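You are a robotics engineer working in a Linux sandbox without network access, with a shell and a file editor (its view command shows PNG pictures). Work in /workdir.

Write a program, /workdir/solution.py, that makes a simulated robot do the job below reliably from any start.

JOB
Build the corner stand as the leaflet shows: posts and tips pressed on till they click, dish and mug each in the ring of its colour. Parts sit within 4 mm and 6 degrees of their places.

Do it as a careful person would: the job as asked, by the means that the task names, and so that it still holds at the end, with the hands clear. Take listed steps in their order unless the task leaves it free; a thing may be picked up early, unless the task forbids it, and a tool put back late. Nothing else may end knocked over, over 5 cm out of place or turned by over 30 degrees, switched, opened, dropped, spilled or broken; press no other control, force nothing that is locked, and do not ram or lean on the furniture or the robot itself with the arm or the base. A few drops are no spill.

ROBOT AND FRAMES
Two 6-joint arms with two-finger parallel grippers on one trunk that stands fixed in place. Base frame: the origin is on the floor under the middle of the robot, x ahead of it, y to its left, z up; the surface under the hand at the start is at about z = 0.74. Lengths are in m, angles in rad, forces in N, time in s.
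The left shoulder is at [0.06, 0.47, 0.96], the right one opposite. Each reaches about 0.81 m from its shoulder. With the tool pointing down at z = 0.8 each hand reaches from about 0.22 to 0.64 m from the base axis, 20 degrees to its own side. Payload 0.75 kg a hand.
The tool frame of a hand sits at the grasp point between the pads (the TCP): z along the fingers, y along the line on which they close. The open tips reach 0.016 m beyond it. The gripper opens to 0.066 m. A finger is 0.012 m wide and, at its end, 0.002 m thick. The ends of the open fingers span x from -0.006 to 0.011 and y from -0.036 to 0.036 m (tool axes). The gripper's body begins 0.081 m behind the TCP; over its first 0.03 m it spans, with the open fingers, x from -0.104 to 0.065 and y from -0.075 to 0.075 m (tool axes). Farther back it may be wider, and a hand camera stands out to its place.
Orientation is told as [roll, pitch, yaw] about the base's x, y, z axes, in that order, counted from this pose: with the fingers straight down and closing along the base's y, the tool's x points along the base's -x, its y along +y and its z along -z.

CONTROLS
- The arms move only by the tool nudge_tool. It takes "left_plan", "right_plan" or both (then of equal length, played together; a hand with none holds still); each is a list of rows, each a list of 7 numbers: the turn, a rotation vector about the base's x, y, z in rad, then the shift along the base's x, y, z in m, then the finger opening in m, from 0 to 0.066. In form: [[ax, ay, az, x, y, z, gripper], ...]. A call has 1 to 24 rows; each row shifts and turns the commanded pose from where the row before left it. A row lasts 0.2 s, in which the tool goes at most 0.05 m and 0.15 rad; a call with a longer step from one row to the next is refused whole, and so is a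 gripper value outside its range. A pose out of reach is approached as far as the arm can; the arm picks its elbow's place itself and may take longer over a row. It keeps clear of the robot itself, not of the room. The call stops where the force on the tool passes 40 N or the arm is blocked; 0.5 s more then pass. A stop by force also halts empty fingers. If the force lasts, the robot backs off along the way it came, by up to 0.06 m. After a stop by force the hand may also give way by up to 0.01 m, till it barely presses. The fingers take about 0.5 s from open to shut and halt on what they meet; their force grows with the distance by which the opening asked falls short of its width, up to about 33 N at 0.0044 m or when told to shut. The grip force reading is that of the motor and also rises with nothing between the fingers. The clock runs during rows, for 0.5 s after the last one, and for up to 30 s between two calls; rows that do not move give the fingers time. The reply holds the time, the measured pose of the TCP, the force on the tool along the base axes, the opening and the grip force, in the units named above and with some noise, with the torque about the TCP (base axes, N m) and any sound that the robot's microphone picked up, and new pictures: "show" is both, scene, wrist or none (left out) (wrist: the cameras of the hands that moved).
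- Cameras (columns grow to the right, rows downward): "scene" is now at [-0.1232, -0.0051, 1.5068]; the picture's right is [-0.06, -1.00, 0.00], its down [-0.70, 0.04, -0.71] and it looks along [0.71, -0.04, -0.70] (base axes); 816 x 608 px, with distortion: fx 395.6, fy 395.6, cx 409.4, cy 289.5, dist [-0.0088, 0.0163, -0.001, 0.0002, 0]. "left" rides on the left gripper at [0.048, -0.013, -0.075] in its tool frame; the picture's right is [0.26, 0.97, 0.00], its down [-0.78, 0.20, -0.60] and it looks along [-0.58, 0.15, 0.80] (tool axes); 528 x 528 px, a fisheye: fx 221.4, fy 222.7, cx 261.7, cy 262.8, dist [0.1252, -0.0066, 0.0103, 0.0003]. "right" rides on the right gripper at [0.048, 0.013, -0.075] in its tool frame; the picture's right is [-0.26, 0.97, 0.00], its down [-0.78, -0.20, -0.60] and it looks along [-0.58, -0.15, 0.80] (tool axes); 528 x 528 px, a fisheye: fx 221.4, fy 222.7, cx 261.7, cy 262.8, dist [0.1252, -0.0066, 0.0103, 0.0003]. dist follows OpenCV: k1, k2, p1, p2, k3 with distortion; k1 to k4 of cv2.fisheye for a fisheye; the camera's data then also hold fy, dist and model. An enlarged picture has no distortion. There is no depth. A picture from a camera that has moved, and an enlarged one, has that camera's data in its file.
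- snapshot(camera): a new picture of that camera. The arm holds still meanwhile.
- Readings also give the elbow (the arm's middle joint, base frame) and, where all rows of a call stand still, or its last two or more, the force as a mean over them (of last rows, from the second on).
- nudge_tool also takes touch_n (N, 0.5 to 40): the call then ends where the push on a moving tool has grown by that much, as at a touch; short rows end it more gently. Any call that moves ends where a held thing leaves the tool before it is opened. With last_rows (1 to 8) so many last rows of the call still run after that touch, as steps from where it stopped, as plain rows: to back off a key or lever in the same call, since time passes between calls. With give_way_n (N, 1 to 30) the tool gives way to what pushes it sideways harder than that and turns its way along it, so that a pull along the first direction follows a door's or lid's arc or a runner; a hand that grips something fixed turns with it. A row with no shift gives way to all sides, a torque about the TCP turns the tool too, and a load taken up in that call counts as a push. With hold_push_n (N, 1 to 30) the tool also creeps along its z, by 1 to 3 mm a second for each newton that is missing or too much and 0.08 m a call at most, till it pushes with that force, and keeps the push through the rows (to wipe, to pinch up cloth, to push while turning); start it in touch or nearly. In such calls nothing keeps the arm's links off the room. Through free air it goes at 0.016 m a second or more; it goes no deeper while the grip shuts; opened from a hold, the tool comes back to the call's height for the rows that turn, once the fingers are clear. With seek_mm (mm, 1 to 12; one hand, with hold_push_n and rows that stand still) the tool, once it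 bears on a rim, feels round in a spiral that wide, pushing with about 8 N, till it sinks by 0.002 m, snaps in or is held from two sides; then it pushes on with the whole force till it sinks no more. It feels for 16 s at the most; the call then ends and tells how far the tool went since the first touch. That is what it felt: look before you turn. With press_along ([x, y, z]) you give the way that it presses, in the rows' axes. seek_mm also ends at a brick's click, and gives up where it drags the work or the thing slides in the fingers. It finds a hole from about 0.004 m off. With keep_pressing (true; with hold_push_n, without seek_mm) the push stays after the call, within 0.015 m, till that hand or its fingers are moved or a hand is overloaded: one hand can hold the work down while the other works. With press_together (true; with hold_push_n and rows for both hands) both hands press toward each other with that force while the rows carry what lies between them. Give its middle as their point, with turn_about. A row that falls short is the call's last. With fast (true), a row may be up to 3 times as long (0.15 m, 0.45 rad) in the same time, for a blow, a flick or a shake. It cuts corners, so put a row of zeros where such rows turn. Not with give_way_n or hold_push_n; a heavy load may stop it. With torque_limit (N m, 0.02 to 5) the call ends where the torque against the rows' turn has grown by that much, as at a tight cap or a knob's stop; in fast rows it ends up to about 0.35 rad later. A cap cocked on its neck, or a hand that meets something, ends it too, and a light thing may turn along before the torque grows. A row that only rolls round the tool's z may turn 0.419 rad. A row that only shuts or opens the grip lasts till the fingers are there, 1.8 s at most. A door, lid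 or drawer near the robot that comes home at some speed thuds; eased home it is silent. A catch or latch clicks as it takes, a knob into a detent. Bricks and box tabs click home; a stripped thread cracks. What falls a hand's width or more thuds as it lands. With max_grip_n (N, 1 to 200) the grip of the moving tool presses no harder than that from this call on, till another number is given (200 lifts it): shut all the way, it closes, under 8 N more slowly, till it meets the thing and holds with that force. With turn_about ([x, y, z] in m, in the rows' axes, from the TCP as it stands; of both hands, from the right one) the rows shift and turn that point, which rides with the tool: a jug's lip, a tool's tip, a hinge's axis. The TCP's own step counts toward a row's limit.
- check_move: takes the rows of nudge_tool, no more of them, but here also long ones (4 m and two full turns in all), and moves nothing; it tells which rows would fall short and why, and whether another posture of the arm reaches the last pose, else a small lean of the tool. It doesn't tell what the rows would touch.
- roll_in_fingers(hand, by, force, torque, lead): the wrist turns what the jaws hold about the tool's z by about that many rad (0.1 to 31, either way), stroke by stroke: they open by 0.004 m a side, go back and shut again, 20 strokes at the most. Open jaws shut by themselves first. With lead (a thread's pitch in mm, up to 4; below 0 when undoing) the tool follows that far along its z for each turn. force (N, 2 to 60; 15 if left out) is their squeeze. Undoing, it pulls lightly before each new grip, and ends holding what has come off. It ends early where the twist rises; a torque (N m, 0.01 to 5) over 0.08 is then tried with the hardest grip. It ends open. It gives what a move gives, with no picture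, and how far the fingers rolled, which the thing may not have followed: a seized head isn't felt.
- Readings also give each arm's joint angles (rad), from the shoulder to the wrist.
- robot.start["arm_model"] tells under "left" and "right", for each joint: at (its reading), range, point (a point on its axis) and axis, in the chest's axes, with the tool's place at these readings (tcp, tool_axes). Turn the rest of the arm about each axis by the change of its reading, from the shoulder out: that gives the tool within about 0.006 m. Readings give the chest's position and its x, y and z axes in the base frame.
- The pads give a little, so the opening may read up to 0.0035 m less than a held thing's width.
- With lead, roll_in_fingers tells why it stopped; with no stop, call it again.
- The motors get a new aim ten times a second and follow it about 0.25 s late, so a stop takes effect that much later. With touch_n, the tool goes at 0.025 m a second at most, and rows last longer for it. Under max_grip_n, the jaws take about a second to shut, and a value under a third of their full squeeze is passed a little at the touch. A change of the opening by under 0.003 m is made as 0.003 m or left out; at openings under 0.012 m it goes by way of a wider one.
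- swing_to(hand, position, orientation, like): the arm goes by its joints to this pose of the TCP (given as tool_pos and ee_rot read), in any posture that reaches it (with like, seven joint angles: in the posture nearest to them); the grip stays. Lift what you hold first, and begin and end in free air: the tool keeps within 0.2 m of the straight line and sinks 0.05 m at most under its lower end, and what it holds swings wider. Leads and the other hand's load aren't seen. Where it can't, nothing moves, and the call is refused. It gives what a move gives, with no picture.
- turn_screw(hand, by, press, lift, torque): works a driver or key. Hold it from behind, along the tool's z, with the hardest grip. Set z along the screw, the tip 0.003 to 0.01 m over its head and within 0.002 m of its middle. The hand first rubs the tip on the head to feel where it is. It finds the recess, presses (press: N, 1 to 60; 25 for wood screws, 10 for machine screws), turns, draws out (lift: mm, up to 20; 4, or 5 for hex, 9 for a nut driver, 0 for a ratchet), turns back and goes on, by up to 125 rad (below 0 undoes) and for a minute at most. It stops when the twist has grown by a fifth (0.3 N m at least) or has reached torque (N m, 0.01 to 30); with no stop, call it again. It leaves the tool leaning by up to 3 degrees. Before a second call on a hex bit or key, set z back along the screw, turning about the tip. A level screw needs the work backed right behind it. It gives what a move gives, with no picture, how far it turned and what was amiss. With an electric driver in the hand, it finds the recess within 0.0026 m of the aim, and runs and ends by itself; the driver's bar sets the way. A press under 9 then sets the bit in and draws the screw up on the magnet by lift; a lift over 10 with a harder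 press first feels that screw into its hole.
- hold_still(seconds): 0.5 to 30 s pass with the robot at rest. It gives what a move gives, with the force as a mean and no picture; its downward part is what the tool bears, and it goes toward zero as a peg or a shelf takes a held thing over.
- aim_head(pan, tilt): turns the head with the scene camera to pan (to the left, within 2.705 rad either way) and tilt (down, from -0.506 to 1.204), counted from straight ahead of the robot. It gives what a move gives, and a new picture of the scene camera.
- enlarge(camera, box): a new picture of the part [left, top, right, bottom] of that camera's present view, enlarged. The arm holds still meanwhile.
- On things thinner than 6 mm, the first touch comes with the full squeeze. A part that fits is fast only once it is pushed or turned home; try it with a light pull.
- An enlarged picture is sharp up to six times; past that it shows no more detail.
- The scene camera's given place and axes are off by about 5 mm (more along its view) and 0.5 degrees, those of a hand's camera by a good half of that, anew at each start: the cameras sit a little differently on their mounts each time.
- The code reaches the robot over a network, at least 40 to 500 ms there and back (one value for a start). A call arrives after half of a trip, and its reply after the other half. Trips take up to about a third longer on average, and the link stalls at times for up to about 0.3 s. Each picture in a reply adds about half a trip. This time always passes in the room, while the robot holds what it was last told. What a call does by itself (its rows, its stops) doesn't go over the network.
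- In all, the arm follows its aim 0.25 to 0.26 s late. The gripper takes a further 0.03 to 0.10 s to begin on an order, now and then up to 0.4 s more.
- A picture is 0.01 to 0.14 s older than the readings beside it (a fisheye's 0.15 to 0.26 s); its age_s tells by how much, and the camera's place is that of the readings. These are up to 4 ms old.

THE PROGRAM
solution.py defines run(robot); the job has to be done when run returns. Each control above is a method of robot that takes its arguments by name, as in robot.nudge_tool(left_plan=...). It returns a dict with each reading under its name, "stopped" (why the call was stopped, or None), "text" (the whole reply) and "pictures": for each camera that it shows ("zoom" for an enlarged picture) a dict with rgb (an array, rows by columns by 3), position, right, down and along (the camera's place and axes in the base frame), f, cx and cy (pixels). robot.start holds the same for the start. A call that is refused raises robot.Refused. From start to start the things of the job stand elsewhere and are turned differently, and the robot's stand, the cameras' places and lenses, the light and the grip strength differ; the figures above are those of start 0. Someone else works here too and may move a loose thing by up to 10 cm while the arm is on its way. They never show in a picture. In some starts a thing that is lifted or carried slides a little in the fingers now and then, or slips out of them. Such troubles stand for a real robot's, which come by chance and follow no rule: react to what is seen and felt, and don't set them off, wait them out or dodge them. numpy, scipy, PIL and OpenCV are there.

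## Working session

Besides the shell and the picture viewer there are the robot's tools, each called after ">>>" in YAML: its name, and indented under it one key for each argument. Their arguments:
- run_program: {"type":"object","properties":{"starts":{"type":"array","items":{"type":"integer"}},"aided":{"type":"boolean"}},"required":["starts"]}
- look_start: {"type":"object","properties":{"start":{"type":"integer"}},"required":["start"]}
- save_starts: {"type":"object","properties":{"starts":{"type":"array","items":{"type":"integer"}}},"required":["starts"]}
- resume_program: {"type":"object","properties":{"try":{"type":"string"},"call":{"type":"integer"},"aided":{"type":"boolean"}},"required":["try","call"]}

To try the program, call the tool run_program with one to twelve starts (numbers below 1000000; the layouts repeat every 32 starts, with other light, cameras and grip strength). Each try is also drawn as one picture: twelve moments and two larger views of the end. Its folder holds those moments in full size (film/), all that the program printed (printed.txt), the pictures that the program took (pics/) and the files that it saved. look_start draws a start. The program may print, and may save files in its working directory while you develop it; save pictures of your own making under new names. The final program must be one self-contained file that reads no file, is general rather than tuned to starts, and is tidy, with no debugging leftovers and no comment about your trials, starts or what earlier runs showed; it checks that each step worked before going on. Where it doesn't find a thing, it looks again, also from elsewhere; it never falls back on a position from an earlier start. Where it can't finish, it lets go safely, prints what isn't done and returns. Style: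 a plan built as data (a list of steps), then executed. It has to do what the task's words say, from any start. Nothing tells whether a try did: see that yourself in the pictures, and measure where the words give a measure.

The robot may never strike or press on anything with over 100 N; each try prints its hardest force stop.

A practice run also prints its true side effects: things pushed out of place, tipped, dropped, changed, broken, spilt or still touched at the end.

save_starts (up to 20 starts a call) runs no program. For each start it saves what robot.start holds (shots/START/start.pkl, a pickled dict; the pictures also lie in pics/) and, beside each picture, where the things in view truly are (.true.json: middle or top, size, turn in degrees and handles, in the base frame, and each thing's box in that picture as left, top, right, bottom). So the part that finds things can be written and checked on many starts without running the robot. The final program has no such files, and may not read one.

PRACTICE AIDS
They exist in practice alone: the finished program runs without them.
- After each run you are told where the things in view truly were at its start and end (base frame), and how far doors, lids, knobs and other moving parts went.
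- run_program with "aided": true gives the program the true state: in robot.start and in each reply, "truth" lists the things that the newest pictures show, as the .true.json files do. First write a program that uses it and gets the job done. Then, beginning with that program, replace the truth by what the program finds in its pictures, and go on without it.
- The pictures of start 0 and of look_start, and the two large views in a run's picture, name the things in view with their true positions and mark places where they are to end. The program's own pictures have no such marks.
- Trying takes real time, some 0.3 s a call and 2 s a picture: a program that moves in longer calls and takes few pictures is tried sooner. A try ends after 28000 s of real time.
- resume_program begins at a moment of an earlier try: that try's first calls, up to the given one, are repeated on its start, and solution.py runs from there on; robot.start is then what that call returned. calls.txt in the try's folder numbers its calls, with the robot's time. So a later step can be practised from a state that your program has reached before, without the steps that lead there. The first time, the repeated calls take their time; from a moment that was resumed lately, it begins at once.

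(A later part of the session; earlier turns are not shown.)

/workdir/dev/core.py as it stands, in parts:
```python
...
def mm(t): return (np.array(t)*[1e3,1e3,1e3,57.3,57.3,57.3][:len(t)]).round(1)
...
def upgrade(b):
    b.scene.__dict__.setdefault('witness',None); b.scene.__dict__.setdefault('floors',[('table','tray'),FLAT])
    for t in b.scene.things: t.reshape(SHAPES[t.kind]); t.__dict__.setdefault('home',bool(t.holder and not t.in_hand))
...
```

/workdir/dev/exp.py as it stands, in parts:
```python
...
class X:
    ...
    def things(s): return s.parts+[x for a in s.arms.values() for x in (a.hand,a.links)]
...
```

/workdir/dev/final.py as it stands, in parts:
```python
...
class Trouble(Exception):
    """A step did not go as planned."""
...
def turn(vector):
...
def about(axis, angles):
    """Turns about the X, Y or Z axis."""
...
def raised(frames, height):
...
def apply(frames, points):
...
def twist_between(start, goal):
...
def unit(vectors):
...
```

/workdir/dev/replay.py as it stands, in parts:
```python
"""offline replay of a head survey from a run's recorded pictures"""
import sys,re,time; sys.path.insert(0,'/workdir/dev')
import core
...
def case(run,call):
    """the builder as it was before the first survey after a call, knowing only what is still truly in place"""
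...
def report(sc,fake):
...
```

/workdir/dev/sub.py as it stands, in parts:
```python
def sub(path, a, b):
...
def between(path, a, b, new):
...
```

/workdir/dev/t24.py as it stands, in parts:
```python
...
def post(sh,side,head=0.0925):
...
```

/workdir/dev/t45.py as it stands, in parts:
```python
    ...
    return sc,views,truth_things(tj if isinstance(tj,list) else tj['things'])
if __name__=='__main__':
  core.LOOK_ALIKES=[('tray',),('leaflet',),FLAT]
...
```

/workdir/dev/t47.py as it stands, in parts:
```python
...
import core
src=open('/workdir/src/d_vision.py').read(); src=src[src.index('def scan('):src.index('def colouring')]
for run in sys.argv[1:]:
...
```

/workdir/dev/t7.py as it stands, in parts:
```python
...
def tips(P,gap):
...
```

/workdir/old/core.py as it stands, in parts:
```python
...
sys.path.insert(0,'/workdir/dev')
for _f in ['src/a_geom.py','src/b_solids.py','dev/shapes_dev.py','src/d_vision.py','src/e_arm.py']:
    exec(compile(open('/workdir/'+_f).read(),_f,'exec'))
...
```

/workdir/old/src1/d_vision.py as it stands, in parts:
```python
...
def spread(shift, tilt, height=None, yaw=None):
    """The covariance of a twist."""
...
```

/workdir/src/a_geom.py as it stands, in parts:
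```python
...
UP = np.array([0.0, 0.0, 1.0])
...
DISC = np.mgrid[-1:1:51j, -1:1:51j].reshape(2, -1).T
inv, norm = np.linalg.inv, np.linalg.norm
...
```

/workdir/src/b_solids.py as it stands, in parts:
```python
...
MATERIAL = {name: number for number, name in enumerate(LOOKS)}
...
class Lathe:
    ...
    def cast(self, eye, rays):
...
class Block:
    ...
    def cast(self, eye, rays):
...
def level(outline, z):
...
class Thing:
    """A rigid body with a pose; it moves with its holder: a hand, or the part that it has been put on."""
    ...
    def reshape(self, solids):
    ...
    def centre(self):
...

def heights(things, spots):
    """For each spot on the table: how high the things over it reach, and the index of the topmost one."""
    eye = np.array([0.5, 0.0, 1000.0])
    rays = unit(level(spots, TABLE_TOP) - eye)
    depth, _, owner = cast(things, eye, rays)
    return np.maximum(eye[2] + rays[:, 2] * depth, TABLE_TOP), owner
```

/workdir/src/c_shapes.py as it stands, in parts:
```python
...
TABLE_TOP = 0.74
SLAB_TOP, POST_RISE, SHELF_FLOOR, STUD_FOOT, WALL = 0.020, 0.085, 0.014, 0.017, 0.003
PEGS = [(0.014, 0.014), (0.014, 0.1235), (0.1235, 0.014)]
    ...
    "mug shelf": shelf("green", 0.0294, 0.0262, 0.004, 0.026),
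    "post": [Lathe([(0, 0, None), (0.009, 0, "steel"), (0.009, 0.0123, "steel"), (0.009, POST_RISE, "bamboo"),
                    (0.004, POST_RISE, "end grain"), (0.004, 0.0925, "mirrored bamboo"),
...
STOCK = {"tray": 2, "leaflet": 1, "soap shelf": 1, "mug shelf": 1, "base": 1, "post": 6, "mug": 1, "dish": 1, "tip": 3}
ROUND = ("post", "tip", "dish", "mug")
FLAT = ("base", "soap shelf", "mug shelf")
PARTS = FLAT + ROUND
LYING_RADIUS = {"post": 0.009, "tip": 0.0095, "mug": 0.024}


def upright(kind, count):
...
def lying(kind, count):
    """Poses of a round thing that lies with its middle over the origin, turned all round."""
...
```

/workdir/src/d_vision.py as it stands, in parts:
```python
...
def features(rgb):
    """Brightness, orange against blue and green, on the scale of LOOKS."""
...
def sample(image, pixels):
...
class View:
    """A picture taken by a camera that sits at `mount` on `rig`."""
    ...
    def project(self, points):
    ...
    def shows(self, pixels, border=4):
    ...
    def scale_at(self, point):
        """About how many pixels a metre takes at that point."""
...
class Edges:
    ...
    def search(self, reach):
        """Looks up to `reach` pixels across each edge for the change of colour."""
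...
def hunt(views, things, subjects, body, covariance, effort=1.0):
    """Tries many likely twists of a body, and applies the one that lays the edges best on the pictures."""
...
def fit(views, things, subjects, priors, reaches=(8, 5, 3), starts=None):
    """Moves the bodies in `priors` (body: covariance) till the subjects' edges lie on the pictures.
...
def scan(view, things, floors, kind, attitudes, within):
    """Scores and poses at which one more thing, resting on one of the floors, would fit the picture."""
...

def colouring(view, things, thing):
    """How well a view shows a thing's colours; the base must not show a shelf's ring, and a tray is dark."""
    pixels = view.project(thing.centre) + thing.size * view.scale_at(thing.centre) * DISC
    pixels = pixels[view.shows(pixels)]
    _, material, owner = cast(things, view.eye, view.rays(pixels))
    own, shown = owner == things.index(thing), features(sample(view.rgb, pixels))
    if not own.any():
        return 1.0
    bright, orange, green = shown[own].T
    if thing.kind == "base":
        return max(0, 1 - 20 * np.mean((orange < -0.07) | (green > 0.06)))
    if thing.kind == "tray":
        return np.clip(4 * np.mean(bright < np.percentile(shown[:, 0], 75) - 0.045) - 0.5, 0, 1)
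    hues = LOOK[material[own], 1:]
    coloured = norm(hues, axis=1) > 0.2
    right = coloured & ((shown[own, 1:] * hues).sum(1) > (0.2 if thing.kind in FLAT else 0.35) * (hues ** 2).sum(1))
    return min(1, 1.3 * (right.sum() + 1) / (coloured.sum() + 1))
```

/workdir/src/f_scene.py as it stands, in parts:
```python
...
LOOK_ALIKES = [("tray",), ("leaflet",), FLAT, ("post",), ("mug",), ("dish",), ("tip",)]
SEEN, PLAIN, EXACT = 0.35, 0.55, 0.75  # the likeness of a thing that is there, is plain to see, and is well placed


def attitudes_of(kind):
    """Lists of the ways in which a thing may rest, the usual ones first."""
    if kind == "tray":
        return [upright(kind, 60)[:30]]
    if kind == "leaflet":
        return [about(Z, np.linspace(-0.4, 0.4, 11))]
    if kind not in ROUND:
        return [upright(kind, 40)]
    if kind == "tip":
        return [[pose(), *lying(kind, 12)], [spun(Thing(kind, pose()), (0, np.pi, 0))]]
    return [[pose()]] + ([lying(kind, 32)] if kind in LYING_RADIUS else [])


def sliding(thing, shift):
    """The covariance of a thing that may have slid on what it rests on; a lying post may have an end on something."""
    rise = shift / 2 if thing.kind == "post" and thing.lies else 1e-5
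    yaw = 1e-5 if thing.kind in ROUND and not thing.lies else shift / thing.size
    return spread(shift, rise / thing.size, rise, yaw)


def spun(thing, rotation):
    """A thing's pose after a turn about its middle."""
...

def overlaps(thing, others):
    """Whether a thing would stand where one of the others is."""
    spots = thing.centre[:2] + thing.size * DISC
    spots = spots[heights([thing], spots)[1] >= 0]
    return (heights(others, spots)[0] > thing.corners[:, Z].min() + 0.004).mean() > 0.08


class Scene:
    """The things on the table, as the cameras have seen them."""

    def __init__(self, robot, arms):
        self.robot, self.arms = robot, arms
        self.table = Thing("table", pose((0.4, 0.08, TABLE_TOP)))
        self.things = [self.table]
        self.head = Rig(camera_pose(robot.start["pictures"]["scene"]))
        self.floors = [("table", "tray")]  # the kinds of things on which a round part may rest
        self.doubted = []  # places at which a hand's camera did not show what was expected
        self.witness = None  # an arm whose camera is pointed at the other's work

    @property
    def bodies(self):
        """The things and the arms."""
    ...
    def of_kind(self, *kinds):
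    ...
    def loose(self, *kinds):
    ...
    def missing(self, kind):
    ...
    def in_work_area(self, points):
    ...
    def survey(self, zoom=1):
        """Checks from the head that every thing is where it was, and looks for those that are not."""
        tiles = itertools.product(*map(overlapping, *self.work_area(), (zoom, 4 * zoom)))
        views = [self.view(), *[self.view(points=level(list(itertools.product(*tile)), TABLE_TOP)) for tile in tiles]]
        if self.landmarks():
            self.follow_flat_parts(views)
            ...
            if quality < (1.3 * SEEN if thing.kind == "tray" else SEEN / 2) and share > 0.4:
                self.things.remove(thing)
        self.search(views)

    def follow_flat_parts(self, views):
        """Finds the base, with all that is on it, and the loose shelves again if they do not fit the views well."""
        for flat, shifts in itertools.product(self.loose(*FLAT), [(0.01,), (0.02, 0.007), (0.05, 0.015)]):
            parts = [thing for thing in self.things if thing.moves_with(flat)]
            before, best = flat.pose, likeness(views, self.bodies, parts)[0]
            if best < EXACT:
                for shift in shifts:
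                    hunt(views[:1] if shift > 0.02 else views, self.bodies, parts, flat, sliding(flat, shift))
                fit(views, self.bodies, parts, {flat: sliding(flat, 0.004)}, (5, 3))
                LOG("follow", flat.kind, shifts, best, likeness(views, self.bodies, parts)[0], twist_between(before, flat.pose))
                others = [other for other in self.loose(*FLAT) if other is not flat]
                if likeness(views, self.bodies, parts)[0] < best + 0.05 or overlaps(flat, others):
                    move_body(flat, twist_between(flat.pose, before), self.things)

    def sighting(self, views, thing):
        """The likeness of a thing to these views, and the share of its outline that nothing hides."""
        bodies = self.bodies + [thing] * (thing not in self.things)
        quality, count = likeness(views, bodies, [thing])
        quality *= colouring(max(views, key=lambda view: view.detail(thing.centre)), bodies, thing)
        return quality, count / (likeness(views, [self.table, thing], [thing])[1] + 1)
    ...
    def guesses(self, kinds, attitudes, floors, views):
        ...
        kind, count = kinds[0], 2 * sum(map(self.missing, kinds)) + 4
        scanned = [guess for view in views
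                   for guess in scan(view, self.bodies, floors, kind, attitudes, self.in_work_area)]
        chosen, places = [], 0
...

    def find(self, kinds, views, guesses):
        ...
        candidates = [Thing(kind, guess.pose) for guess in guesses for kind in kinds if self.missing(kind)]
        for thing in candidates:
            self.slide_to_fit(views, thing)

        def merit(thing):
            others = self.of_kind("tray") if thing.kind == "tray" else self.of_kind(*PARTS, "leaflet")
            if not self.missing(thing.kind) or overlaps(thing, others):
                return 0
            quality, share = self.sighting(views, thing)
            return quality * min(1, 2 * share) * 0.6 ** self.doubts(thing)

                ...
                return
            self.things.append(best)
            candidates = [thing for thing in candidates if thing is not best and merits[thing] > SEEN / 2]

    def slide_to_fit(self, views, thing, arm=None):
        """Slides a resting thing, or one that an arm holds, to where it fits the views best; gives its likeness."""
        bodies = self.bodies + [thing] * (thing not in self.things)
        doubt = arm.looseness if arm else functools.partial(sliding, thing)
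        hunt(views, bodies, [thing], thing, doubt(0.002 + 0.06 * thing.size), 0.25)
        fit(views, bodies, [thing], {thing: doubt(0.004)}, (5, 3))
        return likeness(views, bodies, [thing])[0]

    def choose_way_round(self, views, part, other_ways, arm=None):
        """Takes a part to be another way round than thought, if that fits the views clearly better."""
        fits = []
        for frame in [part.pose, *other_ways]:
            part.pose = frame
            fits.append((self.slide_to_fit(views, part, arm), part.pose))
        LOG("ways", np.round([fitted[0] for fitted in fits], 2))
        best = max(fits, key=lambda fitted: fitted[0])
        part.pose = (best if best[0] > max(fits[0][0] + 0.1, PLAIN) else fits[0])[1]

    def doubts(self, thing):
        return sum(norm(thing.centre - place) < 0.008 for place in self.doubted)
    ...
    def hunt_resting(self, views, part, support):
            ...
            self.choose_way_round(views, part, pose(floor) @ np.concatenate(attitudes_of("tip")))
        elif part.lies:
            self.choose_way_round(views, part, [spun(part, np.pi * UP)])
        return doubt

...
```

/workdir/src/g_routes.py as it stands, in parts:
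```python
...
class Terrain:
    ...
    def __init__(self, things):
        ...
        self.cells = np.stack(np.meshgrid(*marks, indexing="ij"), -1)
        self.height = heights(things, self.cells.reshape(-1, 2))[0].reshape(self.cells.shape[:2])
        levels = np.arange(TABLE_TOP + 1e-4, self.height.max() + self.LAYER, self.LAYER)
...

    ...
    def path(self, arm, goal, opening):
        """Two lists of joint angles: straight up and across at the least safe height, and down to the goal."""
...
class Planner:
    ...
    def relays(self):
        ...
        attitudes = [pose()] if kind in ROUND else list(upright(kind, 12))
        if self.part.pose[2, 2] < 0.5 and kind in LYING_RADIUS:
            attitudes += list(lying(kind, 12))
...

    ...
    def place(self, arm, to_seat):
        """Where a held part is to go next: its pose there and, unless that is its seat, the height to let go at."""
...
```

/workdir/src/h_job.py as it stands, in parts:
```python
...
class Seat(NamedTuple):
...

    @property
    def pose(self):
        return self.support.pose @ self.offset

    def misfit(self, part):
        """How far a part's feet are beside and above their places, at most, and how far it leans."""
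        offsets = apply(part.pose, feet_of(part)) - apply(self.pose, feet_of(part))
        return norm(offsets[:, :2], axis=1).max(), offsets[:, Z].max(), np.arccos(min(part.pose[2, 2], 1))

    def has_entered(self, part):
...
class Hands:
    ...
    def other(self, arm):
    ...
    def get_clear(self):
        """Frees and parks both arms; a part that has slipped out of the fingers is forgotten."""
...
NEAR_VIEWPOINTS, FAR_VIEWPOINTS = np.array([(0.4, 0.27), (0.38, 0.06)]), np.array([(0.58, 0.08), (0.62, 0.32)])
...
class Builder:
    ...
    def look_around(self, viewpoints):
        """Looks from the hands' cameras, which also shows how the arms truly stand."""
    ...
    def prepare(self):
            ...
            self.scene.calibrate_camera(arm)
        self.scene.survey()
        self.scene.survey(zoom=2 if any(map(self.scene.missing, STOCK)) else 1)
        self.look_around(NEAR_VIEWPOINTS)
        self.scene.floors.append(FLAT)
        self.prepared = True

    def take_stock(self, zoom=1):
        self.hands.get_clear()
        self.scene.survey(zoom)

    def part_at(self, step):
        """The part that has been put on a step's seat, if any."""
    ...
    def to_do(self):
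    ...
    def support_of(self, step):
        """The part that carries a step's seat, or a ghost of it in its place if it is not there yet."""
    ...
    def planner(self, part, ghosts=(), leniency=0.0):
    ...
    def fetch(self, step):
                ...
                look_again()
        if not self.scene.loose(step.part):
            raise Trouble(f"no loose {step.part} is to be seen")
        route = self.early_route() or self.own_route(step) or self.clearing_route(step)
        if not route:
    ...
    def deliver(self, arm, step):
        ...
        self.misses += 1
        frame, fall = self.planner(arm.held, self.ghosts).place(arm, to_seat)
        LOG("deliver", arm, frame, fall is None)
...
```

```bash
cd /workdir; cat > /tmp/ed.py <<'E'
import sys; sys.path.insert(0,'/workdir/dev')
from sub import *
sub('src/b_solids.py','''def heights(things, spots):
    """For each spot on the table: how high the things over it reach, and the index of the topmost one."""
    eye = np.array([0.5, 0.0, 1000.0])
    rays = unit(level(spots, TABLE_TOP) - eye)
    depth, _, owner = cast(things, eye, rays)
    return np.maximum(eye[2] + rays[:, 2] * depth, TABLE_TOP), owner''','''def heights(things, spots, side=1):
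    """For each spot on the table: how high the things over it reach, or with side -1 how low."""
    eye = np.array([0.5, 0.0, 1000.0 * side])
    rays = unit(level(spots, TABLE_TOP) - eye)
    return np.maximum(eye[Z] + rays[:, Z] * cast(things, eye, rays)[0], TABLE_TOP)''')
sub('src/b_solids.py','''    @property
    def corners(self):
        return apply(self.pose''','''    @property
    def is_tipped(self):
        """Whether it neither stands nor lies level."""
        return 0.02 < abs(self.pose[2, 2]) < np.cos(0.02)

    @property
    def corners(self):
        return apply(self.pose''')
sub('src/g_routes.py',"heights(things, self.cells.reshape(-1, 2))[0].reshape","heights(things, self.cells.reshape(-1, 2)).reshape")
sub('src/g_routes.py',"if self.part.pose[2, 2] < 0.5 and kind in LYING_RADIUS:","if kind in LYING_RADIUS and (self.part.pose[2, 2] < 0.5 or self.part.in_hand and self.leniency):")
sub('src/c_shapes.py',"SLAB_TOP, POST_RISE, SHELF_FLOOR, STUD_FOOT, WALL = 0.020, 0.085, 0.014, 0.017, 0.003","SLAB_TOP, POST_RISE, FERRULE, SHELF_FLOOR, STUD_FOOT, WALL = 0.020, 0.085, 0.0123, 0.014, 0.017, 0.003")
sub('src/c_shapes.py','(0.009, 0.0123, "steel")','(0.009, FERRULE, "steel")')
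sub('src/c_shapes.py','''LYING_RADIUS = {"post": 0.009, "tip": 0.0095, "mug": 0.024}
''','''LYING_RADIUS = {"post": 0.009, "tip": 0.0095, "mug": 0.024}
END_FOR_END = pose((0, 0, FERRULE + POST_RISE)) @ about(X, np.pi)  # turns a post round and leaves its bamboo in place
''')
sub('src/d_vision.py','''def colouring(view, things, thing):
    """How well a view shows a thing's colours; the base must not show a shelf's ring, and a tray is dark."""
    pixels = view.project(thing.centre) + thing.size * view.scale_at(thing.centre) * DISC
    pixels = pixels[view.shows(pixels)]
    _, material, owner = cast(things, view.eye, view.rays(pixels))
    own, shown = owner == things.index(thing), features(sample(view.rgb, pixels))
    if not own.any():''','''def appearance(views, points):
    """The features at some points, each from the view that shows it largest."""
    looks = np.full((len(points), 3), np.nan)
    for view in sorted(views, key=lambda view: view.focal[0]):
        pixels = view.project(points)
        shown = view.shows(pixels)
        looks[shown] = features(sample(cv2.GaussianBlur(view.rgb, (0, 0), view.focal[0] / 800), pixels[shown]))
    return looks


def patch_round(view, things, thing):
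    """For the pixels round a thing: their features, the material expected there, and whether that is the thing's."""
    pixels = view.project(thing.centre) + thing.size * view.scale_at(thing.centre) * DISC
    pixels = pixels[view.shows(pixels)]
    if not len(pixels):
        return np.zeros((0, 3)), np.zeros(0, int), np.zeros(0, bool)
    _, material, owner = cast(things, view.eye, view.rays(pixels))
    return features(sample(view.rgb, pixels)), material, owner == things.index(thing)


def colouring(view, things, thing):
    """How well a view shows a thing's colours; the base must not show a shelf's ring, and a tray is dark."""
    shown, material, own = patch_round(view, things, thing)
    if not own.any():''')
open('/workdir/src/d_vision.py','a').write('''

def is_end_for_end(views, things, post):
    """Whether a post's ferrule is at its other end: steel is brighter or less orange than what shows round the stud."""
    def paleness(view, frame):
        trial = Thing("post", frame)
        shown, material, own = patch_round(view, [trial, *[thing for thing in things if thing is not post]], trial)
        return shown[own & (material == MATERIAL["steel"])] @ (1, -1, 0)

    ways = [(paleness(view, post.pose), paleness(view, post.pose @ END_FOR_END)) for view in views]
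    LOG("ends", [(len(a), len(b), round(a.mean() - b.mean(), 3)) for a, b in ways if min(len(a), len(b)) > 20])
    return sum(this.mean() - other.mean() for this, other in ways if min(len(this), len(other)) > 20) < 0
''')
f='src/f_scene.py'
sub(f,'''    """The covariance of a thing that may have slid on what it rests on; a lying post may have an end on something."""
    rise = shift / 2 if thing.kind == "post" and thing.lies else 1e-5''','''    """The covariance of a thing that may have slid on what it rests on; a tipped one may also rise and tip."""
    rise = shift / 3 if thing.is_tipped else 1e-5''')
between(f,'def overlaps(thing, others):','class Scene:','''def clearances(thing, others):
    """Spots under a thing, and how far its underside is above the others there."""
    spots = thing.centre[:2] + thing.size * DISC
    gaps = heights([thing], spots, -1) - heights(others, spots)
    return spots[np.isfinite(gaps)], gaps[np.isfinite(gaps)]


def overlaps(thing, others):
    """Whether a thing would stand where one of the others is."""
    return np.mean(clearances(thing, others)[1] < -0.003) > 0.08


def bedded(thing, others):
    """The pose in which a thing comes to rest on some others if it only sinks or rises, and tips."""
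    spots, gaps = clearances(thing, others)
    pivot, slopes = spots.mean(0), 0.3 * DISC
    gaps = np.where(gaps < -0.025, np.inf, gaps)  # what stands so high is beside it
    falls = (gaps + slopes @ (spots - pivot).T).min(1).clip(max=0.025)
    best = np.argmax(falls - 0.004 * norm(slopes, axis=1))
    pivot = np.r_[pivot, thing.centre[Z]]
    return pose(pivot - falls[best] * UP, turn(np.cross(np.r_[slopes[best], 0], UP))) @ pose(-pivot) @ thing.pose


''')
sub(f,'''        self.witness = None  # an arm whose camera is pointed at the other's work
''','''        self.witness = None  # an arm whose camera is pointed at the other's work
        self.surveyed = []  # the views of the latest survey
        self.earlier = None  # the views of a survey that accounted for all parts, and the things as they then stood
''')
sub(f,'''        """Checks from the head that every thing is where it was, and looks for those that are not."""''','''        """Checks from the head that every thing is where it was, and forgets those that are not; gives the views."""''')
sub(f,'''                self.things.remove(thing)
        self.search(views)
''','''                self.things.remove(thing)
        self.surveyed = views
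        return views

    def remember(self):
        """Keeps the first survey that accounts for all parts: a part that gets lost later is where it has changed."""
        if not self.earlier and not any(map(self.missing, PARTS)):
            self.earlier = self.surveyed, [Thing(thing.kind, thing.pose) for thing in self.of_kind(*PARTS, "leaflet")]
        for view in self.surveyed:
            view.gradients.clear()

    def may_hold_part(self, points):
        """Whether a lost part may be at these points: not where the head sees the same bare background as earlier."""
        possible = self.in_work_area(points)
        if self.earlier:
            (views, things), points = self.earlier, points[possible]
            rays = points - views[0].eye
            covered = cast(things, views[0].eye, unit(rays))[0] < norm(rays, axis=1) + 0.03
            change = (appearance(self.surveyed, points) - appearance(views, points)) / NOTABLE_CHANGE
            possible[possible] = covered | ~(norm(change, axis=1) < 1)
        return possible
''')
sub(f,'''SEEN, PLAIN, EXACT = 0.35, 0.55, 0.75  # the likeness of a thing that is there, is plain to see, and is well placed
''','''SEEN, PLAIN, EXACT = 0.35, 0.55, 0.75  # the likeness of a thing that is there, is plain to see, and is well placed
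NOTABLE_CHANGE = (0.008, 0.02, 0.02)  # in each of the features
''')
sub(f,'''        scanned = [guess for view in views
                   for guess in scan(view, self.bodies, floors, kind, attitudes, self.in_work_area)]''','''        within = self.may_hold_part if kind in PARTS else self.in_work_area
        scanned = [guess for view in views for guess in scan(view, self.bodies, floors, kind, attitudes, within)]''')
sub(f,"[lying(kind, 32)] if kind in LYING_RADIUS else [])","[lying(kind, 64)[:32 if kind == \"post\" else 64]] if kind in LYING_RADIUS else [])")
sub(f,'''        for thing in candidates:
            self.slide_to_fit(views, thing)

        def merit(thing):
            others = self.of_kind("tray") if thing.kind == "tray" else self.of_kind(*PARTS, "leaflet")
            if not self.missing(thing.kind) or overlaps(thing, others):
                return 0
''','''        for thing in list(candidates):
            self.slide_to_fit(views, thing)
            if FLAT in self.floors and thing.kind in PARTS[1:] and thing.size > 0.03:
                fallen = Thing(thing.kind, bedded(thing, self.of_kind("tray", *FLAT)))
                if fallen.is_tipped and (fallen.lies or fallen.kind != "post"):
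                    self.slide_to_fit(views, fallen)
                    candidates.append(fallen)

        def merit(thing):
            others = self.of_kind("tray") if thing.kind == "tray" else self.of_kind(*PARTS, "leaflet")
            axis = apply(thing.pose, np.outer(np.linspace(0.2, 1.8, 9), thing.middle))
            if (not self.missing(thing.kind) or overlaps(thing, others)
                    or thing.kind in ROUND and self.may_hold_part(axis).mean() < 0.6):
                return 0
''')
sub(f,'''            self.things.append(best)
            candidates = [thing for thing in candidates if thing is not best and merits[thing] > SEEN / 2]
''','''            self.things.append(best)
            self.choose_foot(views, best)
            candidates = [thing for thing in candidates if thing is not best and merits[thing] > SEEN / 2]

    def find_at(self, kind, frame):
        """Adds a part, and gives it, if the head shows it in a pose or a little over it."""
        part, doubt = Thing(kind, raised(frame, 0.003)), spread(0.0015, 0.04, height=0.004)
        views = [self.view(points=part.corners)]
        hunt(views, self.bodies + [part], [part], part, doubt)
        fit(views, self.bodies + [part], [part], {part: doubt}, (5, 3))
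        quality, share = self.sighting(views, part)
        LOG("at", kind, round(quality, 2), round(share, 2), mm(twist_between(frame, part.pose)))
        if quality * min(1, 2 * share) < PLAIN:
            return None
        self.things.append(part)
        return part

    def choose_foot(self, views, thing):
        """Finds which way round a lying post is; its outline does not tell."""
        if thing.kind == "post" and thing.lies and is_end_for_end(views, self.bodies, thing):
            thing.pose = thing.pose @ END_FOR_END
''')
sub(f,'''        elif part.lies:
            self.choose_way_round(views, part, [spun(part, np.pi * UP)])
        return doubt''','''        elif part.kind == "mug" and part.lies:
            self.choose_way_round(views, part, [spun(part, np.pi * UP)])
        self.choose_foot(views, part)
        return doubt''')
h='src/h_job.py'
sub(h,'''        self.scene.survey()
        self.scene.survey(zoom=2 if any(map(self.scene.missing, STOCK)) else 1)
        self.look_around(NEAR_VIEWPOINTS)
        self.scene.floors.append(FLAT)
''','''        self.scene.search(self.scene.survey())
        self.scene.search(self.scene.survey(zoom=2 if any(map(self.scene.missing, STOCK)) else 1))
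        self.look_around(NEAR_VIEWPOINTS)
        self.scene.remember()
        self.scene.floors.append(FLAT)
''')
sub(h,'''        self.hands.get_clear()
        self.scene.survey(zoom)
''','''        """Looks over the table and the stand, with the arms out of the way."""
        self.hands.get_clear()
        views = self.scene.survey(zoom)
        for step in self.to_do()[:1]:
            if self.prepared and self.scene.missing(step.part) and not self.part_at(step):
                self.check_seat(step)
        self.scene.search(views)
        self.scene.remember()

    def check_seat(self, step):
        """Looks whether a lost part has fallen onto a step's seat; if it is to be pressed on, it is left there."""
        seat = Seat(self.support_of(step), pose(step.place), step.depth, step.tight)
        part = self.scene.find_at(step.part, seat.pose)
        if part and step.tight and seat.has_entered(part):
            part.holder = seat.support
''')
sub(h,'''        if not self.scene.loose(step.part):
            raise Trouble(f"no loose''','''        if not self.scene.loose(step.part):
            self.scene.earlier = None  # from now on it is looked for everywhere
            raise Trouble(f"no loose''')
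sub(h,"frame, fall = self.planner(arm.held, self.ghosts).place(arm, to_seat)","frame, fall = self.planner(arm.held, self.ghosts, leniency=0.5 * (self.misses > 4)).place(arm, to_seat)")
sub('dev/core.py',"b.scene.__dict__.setdefault('witness',None);","b.scene.__dict__.setdefault('witness',None); b.scene.__dict__.setdefault('earlier',None); b.scene.__dict__.setdefault('surveyed',[]);")
E
python3 /tmp/ed.py; grep -n "heights(" src/*.py
cat > dev/t62.py <<'E'
from replay import *
def one(run,call,verbose=False):
    b,fake,early,b0=case(run,call); sc=b.scene; fake.known=list(sc.things); t0=time.process_time()
    sc.earlier=([View(p,sc.head) for p in early.pics[:5]],[Thing(t.kind,t.pose) for t in b0.scene.of_kind(*PARTS,'leaflet')])
    sc.doubted=[]; b.hands.get_clear=lambda:None
    print('==',run,call,{k:sc.missing(k) for k in STOCK if sc.missing(k)})
    def LOG(tag,*a):
        if tag=='found' and (verbose or a[1]>.2): print('  ',tag,a[0],'%.2f'%a[1],a[2].centre.round(3),np.round(a[4][:6],2))
        elif tag in('ends','at','follow'): print('  ',tag,*a)
    core.LOG=LOG
    b.take_stock(); report(sc,fake); print('   %.0f s'%(time.process_time()-t0),flush=True)
    return b,fake
if __name__=='__main__':
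    for a in sys.argv[1:]:
        if ':' in a: one('048_start'+a.split(':')[0] if '_' not in a else a.split(':')[0],int(a.split(':')[1]),len(sys.argv)==2)
E
cat dev/both.sh; bash dev/both.sh dev/t62.py 4011:404 4004:294 4018:152 4021:110 4011:111 4011:431 4008:635 4001:61 4001:766 4001:958 4014:116 4014:192 4014:458 4025:476 2>&1 | cut -c1-200
```

```text
src/b_solids.py:190:def heights(things, spots, side=1):
src/f_scene.py:48:    gaps = heights([thing], spots, -1) - heights(others, spots)
src/g_routes.py:100:        self.height = heights(things, self.cells.reshape(-1, 2)).reshape(self.cells.shape[:2])
#!/bin/bash
# both.sh script a b c d ... : runs the script on the starts in two processes
export OMP_NUM_THREADS=1 OPENBLAS_NUM_THREADS=1
s=$1; shift; n=$(( ($#+1)/2 ))
python3 $s "${@:1:$n}" > /tmp/a.txt 2>&1 &
python3 $s "${@:$((n+1))}" > /tmp/b.txt 2>&1; wait; cat /tmp/a.txt /tmp/b.txt
== 048_start4011 404 {'post': 2}
   at post -0.01 0.99 [-1.6 -2.9 -6.9  2.2 -3.3  1.6]
   missing {'post': 2}
   19 s
== 048_start4004 294 {'soap shelf': 1, 'mug shelf': 1, 'post': 3, 'mug': 1, 'dish': 1, 'tip': 3}
   at soap shelf -0.0 0.87 [-0.2 -2.  -4.4  4.   2.6  4.2]
   found mug shelf 0.96 [0.551 0.399 0.758] [0.96 0.96 0.92 0.63 0.51 0.49]
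   found soap shelf 0.92 [0.438 0.282 0.775] [0.92 0.63 0.49 0.48 0.   0.  ]
   found post 0.77 [ 0.43  -0.061  0.792] [0.77 0.68 0.68 0.67 0.   0.  ]
   found post 0.68 [ 0.495 -0.116  0.792] [0.68 0.68 0.67]
   found post 0.74 [ 0.43  -0.116  0.792] [0.74 0.  ]
   found mug 0.89 [ 0.579 -0.104  0.783] [0.89 0.89 0.  ]
   found dish 0.80 [ 0.579 -0.018  0.758] [0.8  0.8  0.16 0.   0.   0.  ]
   found tip 0.61 [0.315 0.054 0.751] [0.61 0.47 0.46 0.42 0.41 0.41]
   found tip 0.46 [0.334 0.003 0.756] [0.46 0.42 0.41 0.39 0.36 0.35]
   found tip 0.42 [ 0.326 -0.053  0.756] [0.42 0.39 0.35 0.27 0.   0.  ]
   NEW mug shelf [0.551 0.399 0.758] axis [0. 0. 1.] holder None err [15.2  1.1 -0. ] (0, -90.0)
   NEW soap shelf [0.44  0.282 0.773] axis [0.04 0.13 0.99] holder None err [11.7 -0.7  5.1] (8, -104.0)
   NEW post [ 0.43  -0.061  0.792] axis [-0. -0.  1.] holder None err [14.9 -0.8 -0. ] (0, -90.0)
   NEW post [ 0.495 -0.116  0.792] axis [0. 0. 1.] holder None err [15.1 -1.  -0. ] (0, -90.0)
   NEW post [ 0.43  -0.116  0.792] axis [-0. -0.  1.] holder None err [14.9 -1.  -0. ] (0, -90.0)
   NEW mug [ 0.579 -0.104  0.783] axis [-0.  0.  1.] holder None err [16.3 -1.  -0. ] (0, -90.0)
   NEW dish [ 0.579 -0.018  0.758] axis [ 0. -0.  1.] holder None err [16.2 -0.6 -0.5] (0, -90.0)
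   NEW tip [0.315 0.054 0.751] axis [0. 0. 1.] holder None err [14.7 -0.2 -0. ] (0, -54.0)
   NEW tip [0.334 0.003 0.756] axis [-0. -0.  1.] holder None err [15.  -0.7 -0. ] (0, -92.0)
   NEW tip [ 0.326 -0.053  0.756] axis [-0.  0.  1.] holder None err [14.8 -1.4 -0. ] (0, 176.0)
   missing {}
   41 s
== 048_start4018 152 {'post': 1}
   at post 0.84 0.94 [-1.2 -0.4  4.3 -0.  -0.8 -1.5]
   NEW post [0.44  0.053 0.811] axis [-0.01  0.    1.  ] holder base err [-5.2  0.3  3.3] (0, -150.0)
   missing {}
   2 s
== 048_start4021 110 {'mug shelf': 1, 'post': 5, 'mug': 1, 'dish': 1, 'tip': 2}
   at post -0.01 1.0 [-1.4 -3.  -7.1  1.9 -0.1  1.3]
   found mug shelf 0.93 [0.519 0.321 0.758] [0.93 0.93 0.49 0.47 0.44 0.02]
   found post 0.83 [ 0.486 -0.208  0.792] [0.83 0.76 0.66 0.59 0.39 0.24]
   found post 0.77 [ 0.421 -0.208  0.792] [0.77 0.66 0.59 0.24 0.02]
   found post 0.66 [ 0.42  -0.153  0.792] [0.66 0.59 0.24]
   found post 0.61 [ 0.486 -0.153  0.792] [0.61 0.24]
   found post 0.69 [0.417 0.018 0.749] [0.69 0.68 0.   0.   0.   0.  ]
   ends [(58, 85, np.float64(-0.008)), (58, 85, np.float64(0.015)), (58, 85, np.float64(0.007))]
   found mug 0.89 [ 0.551 -0.187  0.783] [0.89 0.88]
   found dish 0.85 [ 0.569 -0.109  0.758] [0.85 0.85 0.85 0.   0.  ]
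   found tip 0.42 [ 0.295 -0.223  0.756] [0.42 0.38 0.33 0.32 0.32 0.31]
   found tip 0.38 [ 0.314 -0.166  0.756] [0.38 0.33 0.25 0.23 0.   0.  ]
   NEW mug shelf [0.518 0.32  0.758] axis [-0. -0.  1.] holder None err [ 3.6  8.6 -0. ] (0, -92.0)
   NEW post [ 0.486 -0.208  0.792] axis [ 0. -0.  1.] holder None err [5.8 7.2 0. ] (0, -90.0)
   NEW post [ 0.421 -0.208  0.792] axis [-0. -0.  1.] holder None err [5.8 6.7 0. ] (0, -90.0)
   NEW post [ 0.42  -0.153  0.792] axis [0. 0. 1.] holder None err [5.5 6.8 0. ] (0, -90.0)
   NEW post [ 0.486 -0.153  0.792] axis [-0.  0.  1.] holder None err [5.6 7.2 0. ] (0, -90.0)
   NEW post [0.417 0.018 0.749] axis [-0.69  0.72  0.  ] holder None err [-4.6  0.5 -0. ] (90, 44.0)
   NEW mug [ 0.551 -0.187  0.783] axis [-0. -0.  1.] holder None err [6.5 8.1 0. ] (0, 52.0)
   NEW dish [ 0.569 -0.109  0.758] axis [-0.  0.  1.] holder None err [ 6.3  8.  -0.5] (0, -90.0)
   NEW tip [ 0.295 -0.223  0.756] axis [-0.  0.  1.] holder None err [6.  5.4 0. ] (0, -149.0)
   NEW tip [ 0.314 -0.166  0.756] axis [ 0. -0.  1.] holder None err [6.1 6.2 0. ] (0, 176.0)
   missing {}
   36 s
== 048_start4011 111 {'post': 1}
   at post -0.02 0.99 [-1.9 -2.8 -7.2  2.3  0.2  0.5]
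   missing {'post': 1}
   16 s
== 048_start4011 431 {'post': 2, 'tip': 1}
   at post -0.0 0.97 [-2.1 -4.  -7.9  1.8 -2.2  0.1]
   found post 0.21 [ 0.559 -0.102  0.787] [0.21 0.12 0.08 0.06 0.01 0.  ]
   found tip 0.50 [ 0.567 -0.092  0.75 ] [0.5  0.48 0.45 0.43 0.4  0.38]
   NEW tip [ 0.567 -0.092  0.75 ] axis [-0.03  1.    0.  ] holder None err [ 4.4  2.4 -1.5] (153, 42.0)
   missing {'post': 2}
   27 s
== 048_start4008 635 {'mug': 1, 'tip': 2}
   at tip 0.0 0.89 [-0.3 -4.1  4.5  3.8  0.4 -0.1]
   found mug 0.79 [ 0.689 -0.281  0.778] [0.79 0.79 0.27]
   found tip 0.72 [ 0.461 -0.081  0.75 ] [0.72 0.67 0.54 0.49 0.28 0.22]
   NEW mug [ 0.689 -0.281  0.778] axis [-0.  0.  1.] holder None err [13.1  4.2 -0. ] (0, -78.0)
   NEW tip [ 0.461 -0.081  0.75 ] axis [-0.64  0.77  0.  ] holder None err [8.3 5.7 0.5] (84, -146.0)
   missing {'tip': 1}
   25 s
== 048_start4001 61 {'soap shelf': 1, 'mug shelf': 1, 'post': 6, 'mug': 1, 'dish': 1, 'tip': 3}
   at post 0.0 1.0 [ -2.2   2.8 -12.3  -2.   -2.7   0.2]
   found soap shelf 0.94 [0.345 0.303 0.759] [0.94 0.94 0.53 0.53 0.53 0.53]
   found mug shelf 0.94 [0.515 0.304 0.758] [0.94 0.53 0.53 0.52 0.51 0.  ]
   found post 0.85 [ 0.47  -0.233  0.792] [0.85 0.77 0.77 0.76 0.67 0.67]
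   found post 0.77 [ 0.405 -0.231  0.792] [0.77 0.77 0.77 0.67 0.67 0.6 ]
   found post 0.77 [ 0.474 -0.123  0.792] [0.77 0.77 0.67 0.67 0.6 ]
   found post 0.67 [ 0.407 -0.176  0.792] [0.67 0.67 0.6  0.  ]
   found post 0.62 [ 0.472 -0.178  0.792] [0.62 0.  ]
   found post 0.54 [ 0.428 -0.061  0.749] [0.54 0.54 0.47 0.46 0.   0.  ]
   ends [(67, 75, np.float64(0.053)), (67, 76, np.float64(0.108)), (67, 76, np.float64(0.104))]
   found mug 0.80 [ 0.54  -0.177  0.783] [0.8  0.15 0.   0.  ]
   found dish 0.85 [ 0.644 -0.238  0.753] [0.85 0.85 0.85 0.   0.   0.  ]
   found tip 0.69 [ 0.389 -0.047  0.751] [0.69 0.56 0.43 0.4  0.39 0.38]
   found tip 0.56 [ 0.295 -0.055  0.751] [0.56 0.4  0.38 0.34 0.34 0.32]
   found tip 0.40 [ 0.363 -0.194  0.756] [0.4  0.34 0.34 0.32 0.29 0.28]
   NEW soap shelf [0.345 0.302 0.759] axis [-0. -0.  1.] holder None err [-0.3  2.6  0.5] (0, -90.0)
   NEW mug shelf [0.515 0.303 0.758] axis [-0.  0.  1.] holder None err [ 0.   2.5 -0. ] (0, -90.0)
   NEW post [ 0.47  -0.233  0.792] axis [0. 0. 1.] holder None err [-1.6  1.9  0. ] (0, -92.0)
   NEW post [ 0.405 -0.231  0.792] axis [ 0. -0.  1.] holder None err [-1.9  1.8  0. ] (0, -92.0)
   NEW post [ 0.474 -0.123  0.792] axis [-0.  0.  1.] holder None err [-1.3  1.8  0. ] (0, -92.0)
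   NEW post [ 0.407 -0.176  0.792] axis [-0.  0.  1.] holder None err [-1.2  1.8  0. ] (0, -92.0)
   NEW post [ 0.472 -0.178  0.792] axis [0. 0. 1.] holder None err [-1.   1.7  0. ] (0, -92.0)
   NEW post [ 0.428 -0.061  0.749] axis [-0.26  0.97  0.  ] holder None err [-0.4  2.2 -7. ] (101, 14.0)
   NEW mug [ 0.54  -0.177  0.783] axis [-0. -0.  1.] holder None err [-0.8  1.8  0. ] (0, -33.0)
   NEW dish [ 0.644 -0.238  0.753] axis [0. 0. 1.] holder None err [ 0.1  0.6 -0.5] (0, -125.0)
   NEW tip [ 0.389 -0.047  0.751] axis [ 0. -0.  1.] holder None err [-0.8  1.9 -0. ] (0, -67.0)
   NEW tip [ 0.295 -0.055  0.751] axis [ 0. -0.  1.] holder None err [-1.  2.  0.] (0, 66.0)
   NEW tip [ 0.363 -0.194  0.756] axis [-0.  0.  1.] holder None err [-0.7  1.2  0. ] (0, 75.0)
   missing {}
   49 s
== 048_start4001 766 {'mug': 1, 'tip': 1}
   at tip 0.0 0.93 [-0.3 -3.4  4.9  3.4  1.5 -1.7]
   found mug 0.89 [ 0.538 -0.173  0.783] [0.89 0.89 0.89 0.3  0.09 0.07]
   found tip 0.80 [ 0.362 -0.189  0.756] [0.8  0.51 0.48 0.31 0.24 0.24]
   NEW mug [ 0.538 -0.173  0.783] axis [ 0. -0.  1.] holder None err [-5.2  4.4  0. ] (0, -34.0)
   NEW tip [ 0.362 -0.189  0.756] axis [-0. -0.  1.] holder None err [-5.2  3.5 -0. ] (0, 75.0)
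   missing {}
   17 s
== 048_start4001 958 {'mug': 1}
   at mug -0.0 0.76 [-2.6  1.5 -4.2 -2.6 -2.7  2.1]
   found mug 0.91 [ 0.54  -0.177  0.783] [0.91 0.91 0.91 0.09]
   NEW mug [ 0.54  -0.177  0.783] axis [0. 0. 1.] holder None err [-0.7  0.8  0. ] (0, -34.0)
   missing {}
   5 s
== 048_start4014 116 {'post': 5, 'mug': 1, 'dish': 1, 'tip': 3}
   at post -0.04 1.01 [-1.9  3.4 -7.  -3.7 -2.9  0.4]
   found post 0.84 [ 0.467 -0.213  0.792] [0.84 0.76 0.72 0.68 0.23 0.22]
   found post 0.76 [ 0.401 -0.267  0.792] [0.76 0.74 0.68 0.23 0.22]
   found post 0.74 [ 0.402 -0.212  0.792] [0.74 0.68 0.23 0.22]
   found post 0.68 [ 0.466 -0.268  0.792] [0.68 0.23 0.22]
   found post 0.23 [ 0.403 -0.107  0.787] [0.23 0.22]
   found post 0.68 [ 0.419 -0.082  0.749] [0.68 0.66 0.48 0.44 0.21 0.12]
   ends [(69, 71, np.float64(0.104)), (67, 71, np.float64(0.156)), (67, 71, np.float64(0.165))]
   found mug 0.88 [ 0.544 -0.282  0.783] [0.88 0.88 0.88 0.88 0.88 0.87]
   found dish 0.85 [ 0.551 -0.171  0.758] [0.85 0.85 0.85 0.  ]
   found tip 0.74 [ 0.559 -0.092  0.751] [0.74 0.52 0.49 0.44 0.39 0.37]
   found tip 0.44 [ 0.285 -0.244  0.754] [0.44 0.37 0.35 0.32 0.31 0.31]
   found tip 0.32 [ 0.415 -0.023  0.749] [0.32 0.31 0.3  0.24 0.   0.  ]
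   NEW post [ 0.467 -0.213  0.792] axis [ 0. -0.  1.] holder None err [-13.3  -2.6  -0. ] (0, -90.0)
   NEW post [ 0.401 -0.267  0.792] axis [-0. -0.  1.] holder None err [-13.9  -2.   -0. ] (0, -90.0)
   NEW post [ 0.402 -0.212  0.792] axis [0. 0. 1.] holder None err [-13.3  -2.   -0. ] (0, -90.0)
   NEW post [ 0.466 -0.268  0.792] axis [-0. -0.  1.] holder None err [-13.9  -2.7  -0. ] (0, -90.0)
   NEW post [ 0.419 -0.082  0.749] axis [-0.1  1.   0. ] holder None err [-17.8 -16.    0. ] (90, 11.0)
   NEW mug [ 0.544 -0.282  0.783] axis [ 0. -0.  1.] holder None err [-13.2  -3.6  -0. ] (0, 93.0)
   NEW dish [ 0.551 -0.171  0.758] axis [0. 0. 1.] holder None err [-11.9  -3.5  -0.5] (0, -90.0)
   NEW tip [ 0.559 -0.092  0.751] axis [-0. -0.  1.] holder None err [-11.2  -3.1   0. ] (0, 134.0)
   NEW tip [ 0.285 -0.244  0.754] axis [-0.89  0.45 -0.  ] holder None err [-15.   -0.2  -1.5] (0, 1.0)
   missing {'tip': 1}
   41 s
== 048_start4014 192 {'post': 4, 'mug': 1, 'dish': 1, 'tip': 3}
   at post 0.0 0.77 [ 0.8  1.7  9.2 13.1  0.4 -2.2]
   found post 0.79 [ 0.401 -0.267  0.792] [0.79 0.68 0.67 0.24 0.22 0.  ]
   found post 0.68 [ 0.402 -0.212  0.792] [0.68 0.67 0.24 0.22]
   found post 0.76 [ 0.468 -0.227  0.792] [0.76 0.24 0.22]
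   found post 0.24 [ 0.404 -0.107  0.787] [0.24 0.22]
   found post 0.66 [ 0.417 -0.082  0.749] [0.66 0.65 0.49 0.41 0.   0.  ]
   ends [(62, 75, np.float64(0.108)), (62, 75, np.float64(0.163)), (62, 75, np.float64(0.163))]
   found mug 0.86 [ 0.545 -0.282  0.782] [0.86 0.86 0.85 0.85 0.   0.  ]
   found dish 0.85 [ 0.552 -0.171  0.758] [0.85 0.85 0.85 0.   0.  ]
   found tip 0.76 [ 0.559 -0.092  0.751] [0.76 0.54 0.54 0.47 0.41 0.35]
   found tip 0.47 [ 0.286 -0.244  0.754] [0.47 0.41 0.35 0.33 0.33 0.31]
   found tip 0.33 [ 0.418 -0.022  0.751] [0.33 0.31 0.27 0.   0.   0.  ]
   NEW post [ 0.401 -0.267  0.792] axis [ 0. -0.  1.] holder None err [-13.5  -2.2  -0. ] (0, -90.0)
   NEW post [ 0.402 -0.212  0.792] axis [-0.  0.  1.] holder None err [-12.9  -2.   -0. ] (0, -90.0)
   NEW post [ 0.468 -0.227  0.792] axis [0. 0. 1.] holder None err [-13.1  -3.   -0. ] (0, -75.0)
   NEW post [ 0.417 -0.082  0.749] axis [-0.17  0.99  0.  ] holder None err [-19.7 -16.    0. ] (90, 11.0)
   NEW mug [ 0.545 -0.282  0.782] axis [0.01 0.   1.  ] holder None err [-12.1  -4.3  -1.1] (0, 93.0)
   NEW dish [ 0.552 -0.171  0.758] axis [0. 0. 1.] holder None err [-11.5  -3.5  -0.5] (0, -90.0)
   NEW tip [ 0.559 -0.092  0.751] axis [ 0. -0.  1.] holder None err [-10.7  -3.    0. ] (0, 134.0)
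   NEW tip [ 0.286 -0.244  0.754] axis [-0.88  0.48  0.  ] holder None err [-14.5  -0.4  -1.5] (0, 1.0)
   missing {'tip': 1}
   39 s
== 048_start4014 458 {'post': 2, 'mug': 1, 'tip': 3}
   at post 0.01 1.01 [-0.1 -4.6  8.4  4.5  4.3 -0.7]
   found post 0.83 [ 0.401 -0.266  0.792] [0.83 0.83 0.29 0.23 0.02 0.  ]
   found post 0.29 [0.437 0.136 0.787] [0.29 0.23 0.  ]
   found post 0.64 [ 0.425 -0.059  0.749] [0.64 0.63 0.6  0.56 0.49 0.39]
   ends [(63, 66, np.float64(0.119)), (63, 67, np.float64(0.14)), (63, 67, np.float64(0.137))]
   found mug 0.89 [ 0.544 -0.28   0.783] [0.89 0.89 0.89 0.89 0.   0.  ]
   found tip 0.68 [ 0.56  -0.091  0.751] [0.68 0.67 0.67 0.52 0.49 0.48]
   found tip 0.67 [ 0.411 -0.105  0.75 ] [0.67 0.67 0.49 0.46 0.45 0.41]
   found tip 0.45 [0.453 0.137 0.751] [0.45 0.41 0.41 0.38 0.37 0.  ]
   NEW post [ 0.401 -0.266  0.792] axis [ 0. -0.  1.] holder None err [-13.6   0.3  -0. ] (0, -90.0)
   NEW post [ 0.425 -0.059  0.749] axis [-0.19  0.98  0.  ] holder None err [-11.8   6.7   0. ] (90, 11.0)
   NEW mug [ 0.544 -0.28   0.783] axis [ 0. -0.  1.] holder None err [-12.8  -2.3  -0. ] (0, 93.0)
   NEW tip [ 0.56  -0.091  0.751] axis [-0.  0.  1.] holder None err [-9.9 -1.6  0. ] (0, 134.0)
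   NEW tip [ 0.411 -0.105  0.75 ] axis [-1.    0.03  0.  ] holder None err [-13.2   0.6  -1.5] (0, 129.0)
   NEW tip [0.453 0.137 0.751] axis [ 0. -0.  1.] holder None err [ 28.6 242.9   0. ] (0, 129.0)
   missing {}
   39 s
== 048_start4025 476 {'mug shelf': 1, 'mug': 1, 'tip': 3}
   at mug shelf 0.0 0.63 [-0.  -1.9  1.7 -1.9  0.5  0.9]
   found mug 0.91 [ 0.586 -0.103  0.783] [0.91 0.91 0.91 0.23 0.16 0.03]
   found tip 0.68 [ 0.321 -0.004  0.756] [0.68 0.66 0.64 0.6  0.5  0.47]
   found tip 0.66 [0.422 0.28  0.75 ] [0.66 0.64 0.6  0.47 0.42 0.42]
   found tip 0.64 [ 0.295 -0.054  0.756] [0.64 0.6  0.47 0.42 0.41 0.4 ]
   NEW mug [ 0.586 -0.103  0.783] axis [-0. -0.  1.] holder None err [ 8.4  3.8 -0. ] (0, -91.0)
   NEW tip [ 0.321 -0.004  0.756] axis [ 0. -0.  1.] holder None err [ 7.6  4.9 -0. ] (0, -124.0)
   NEW tip [0.422 0.28  0.75 ] axis [ 0.57 -0.82  0.  ] holder None err [109.2 288.6  -6.5] (0, -124.0)
   NEW tip [ 0.295 -0.054  0.756] axis [-0. -0.  1.] holder None err [ 6.5  4.8 -0. ] (0, 56.0)
   missing {'mug shelf': 1}
   26 s
```

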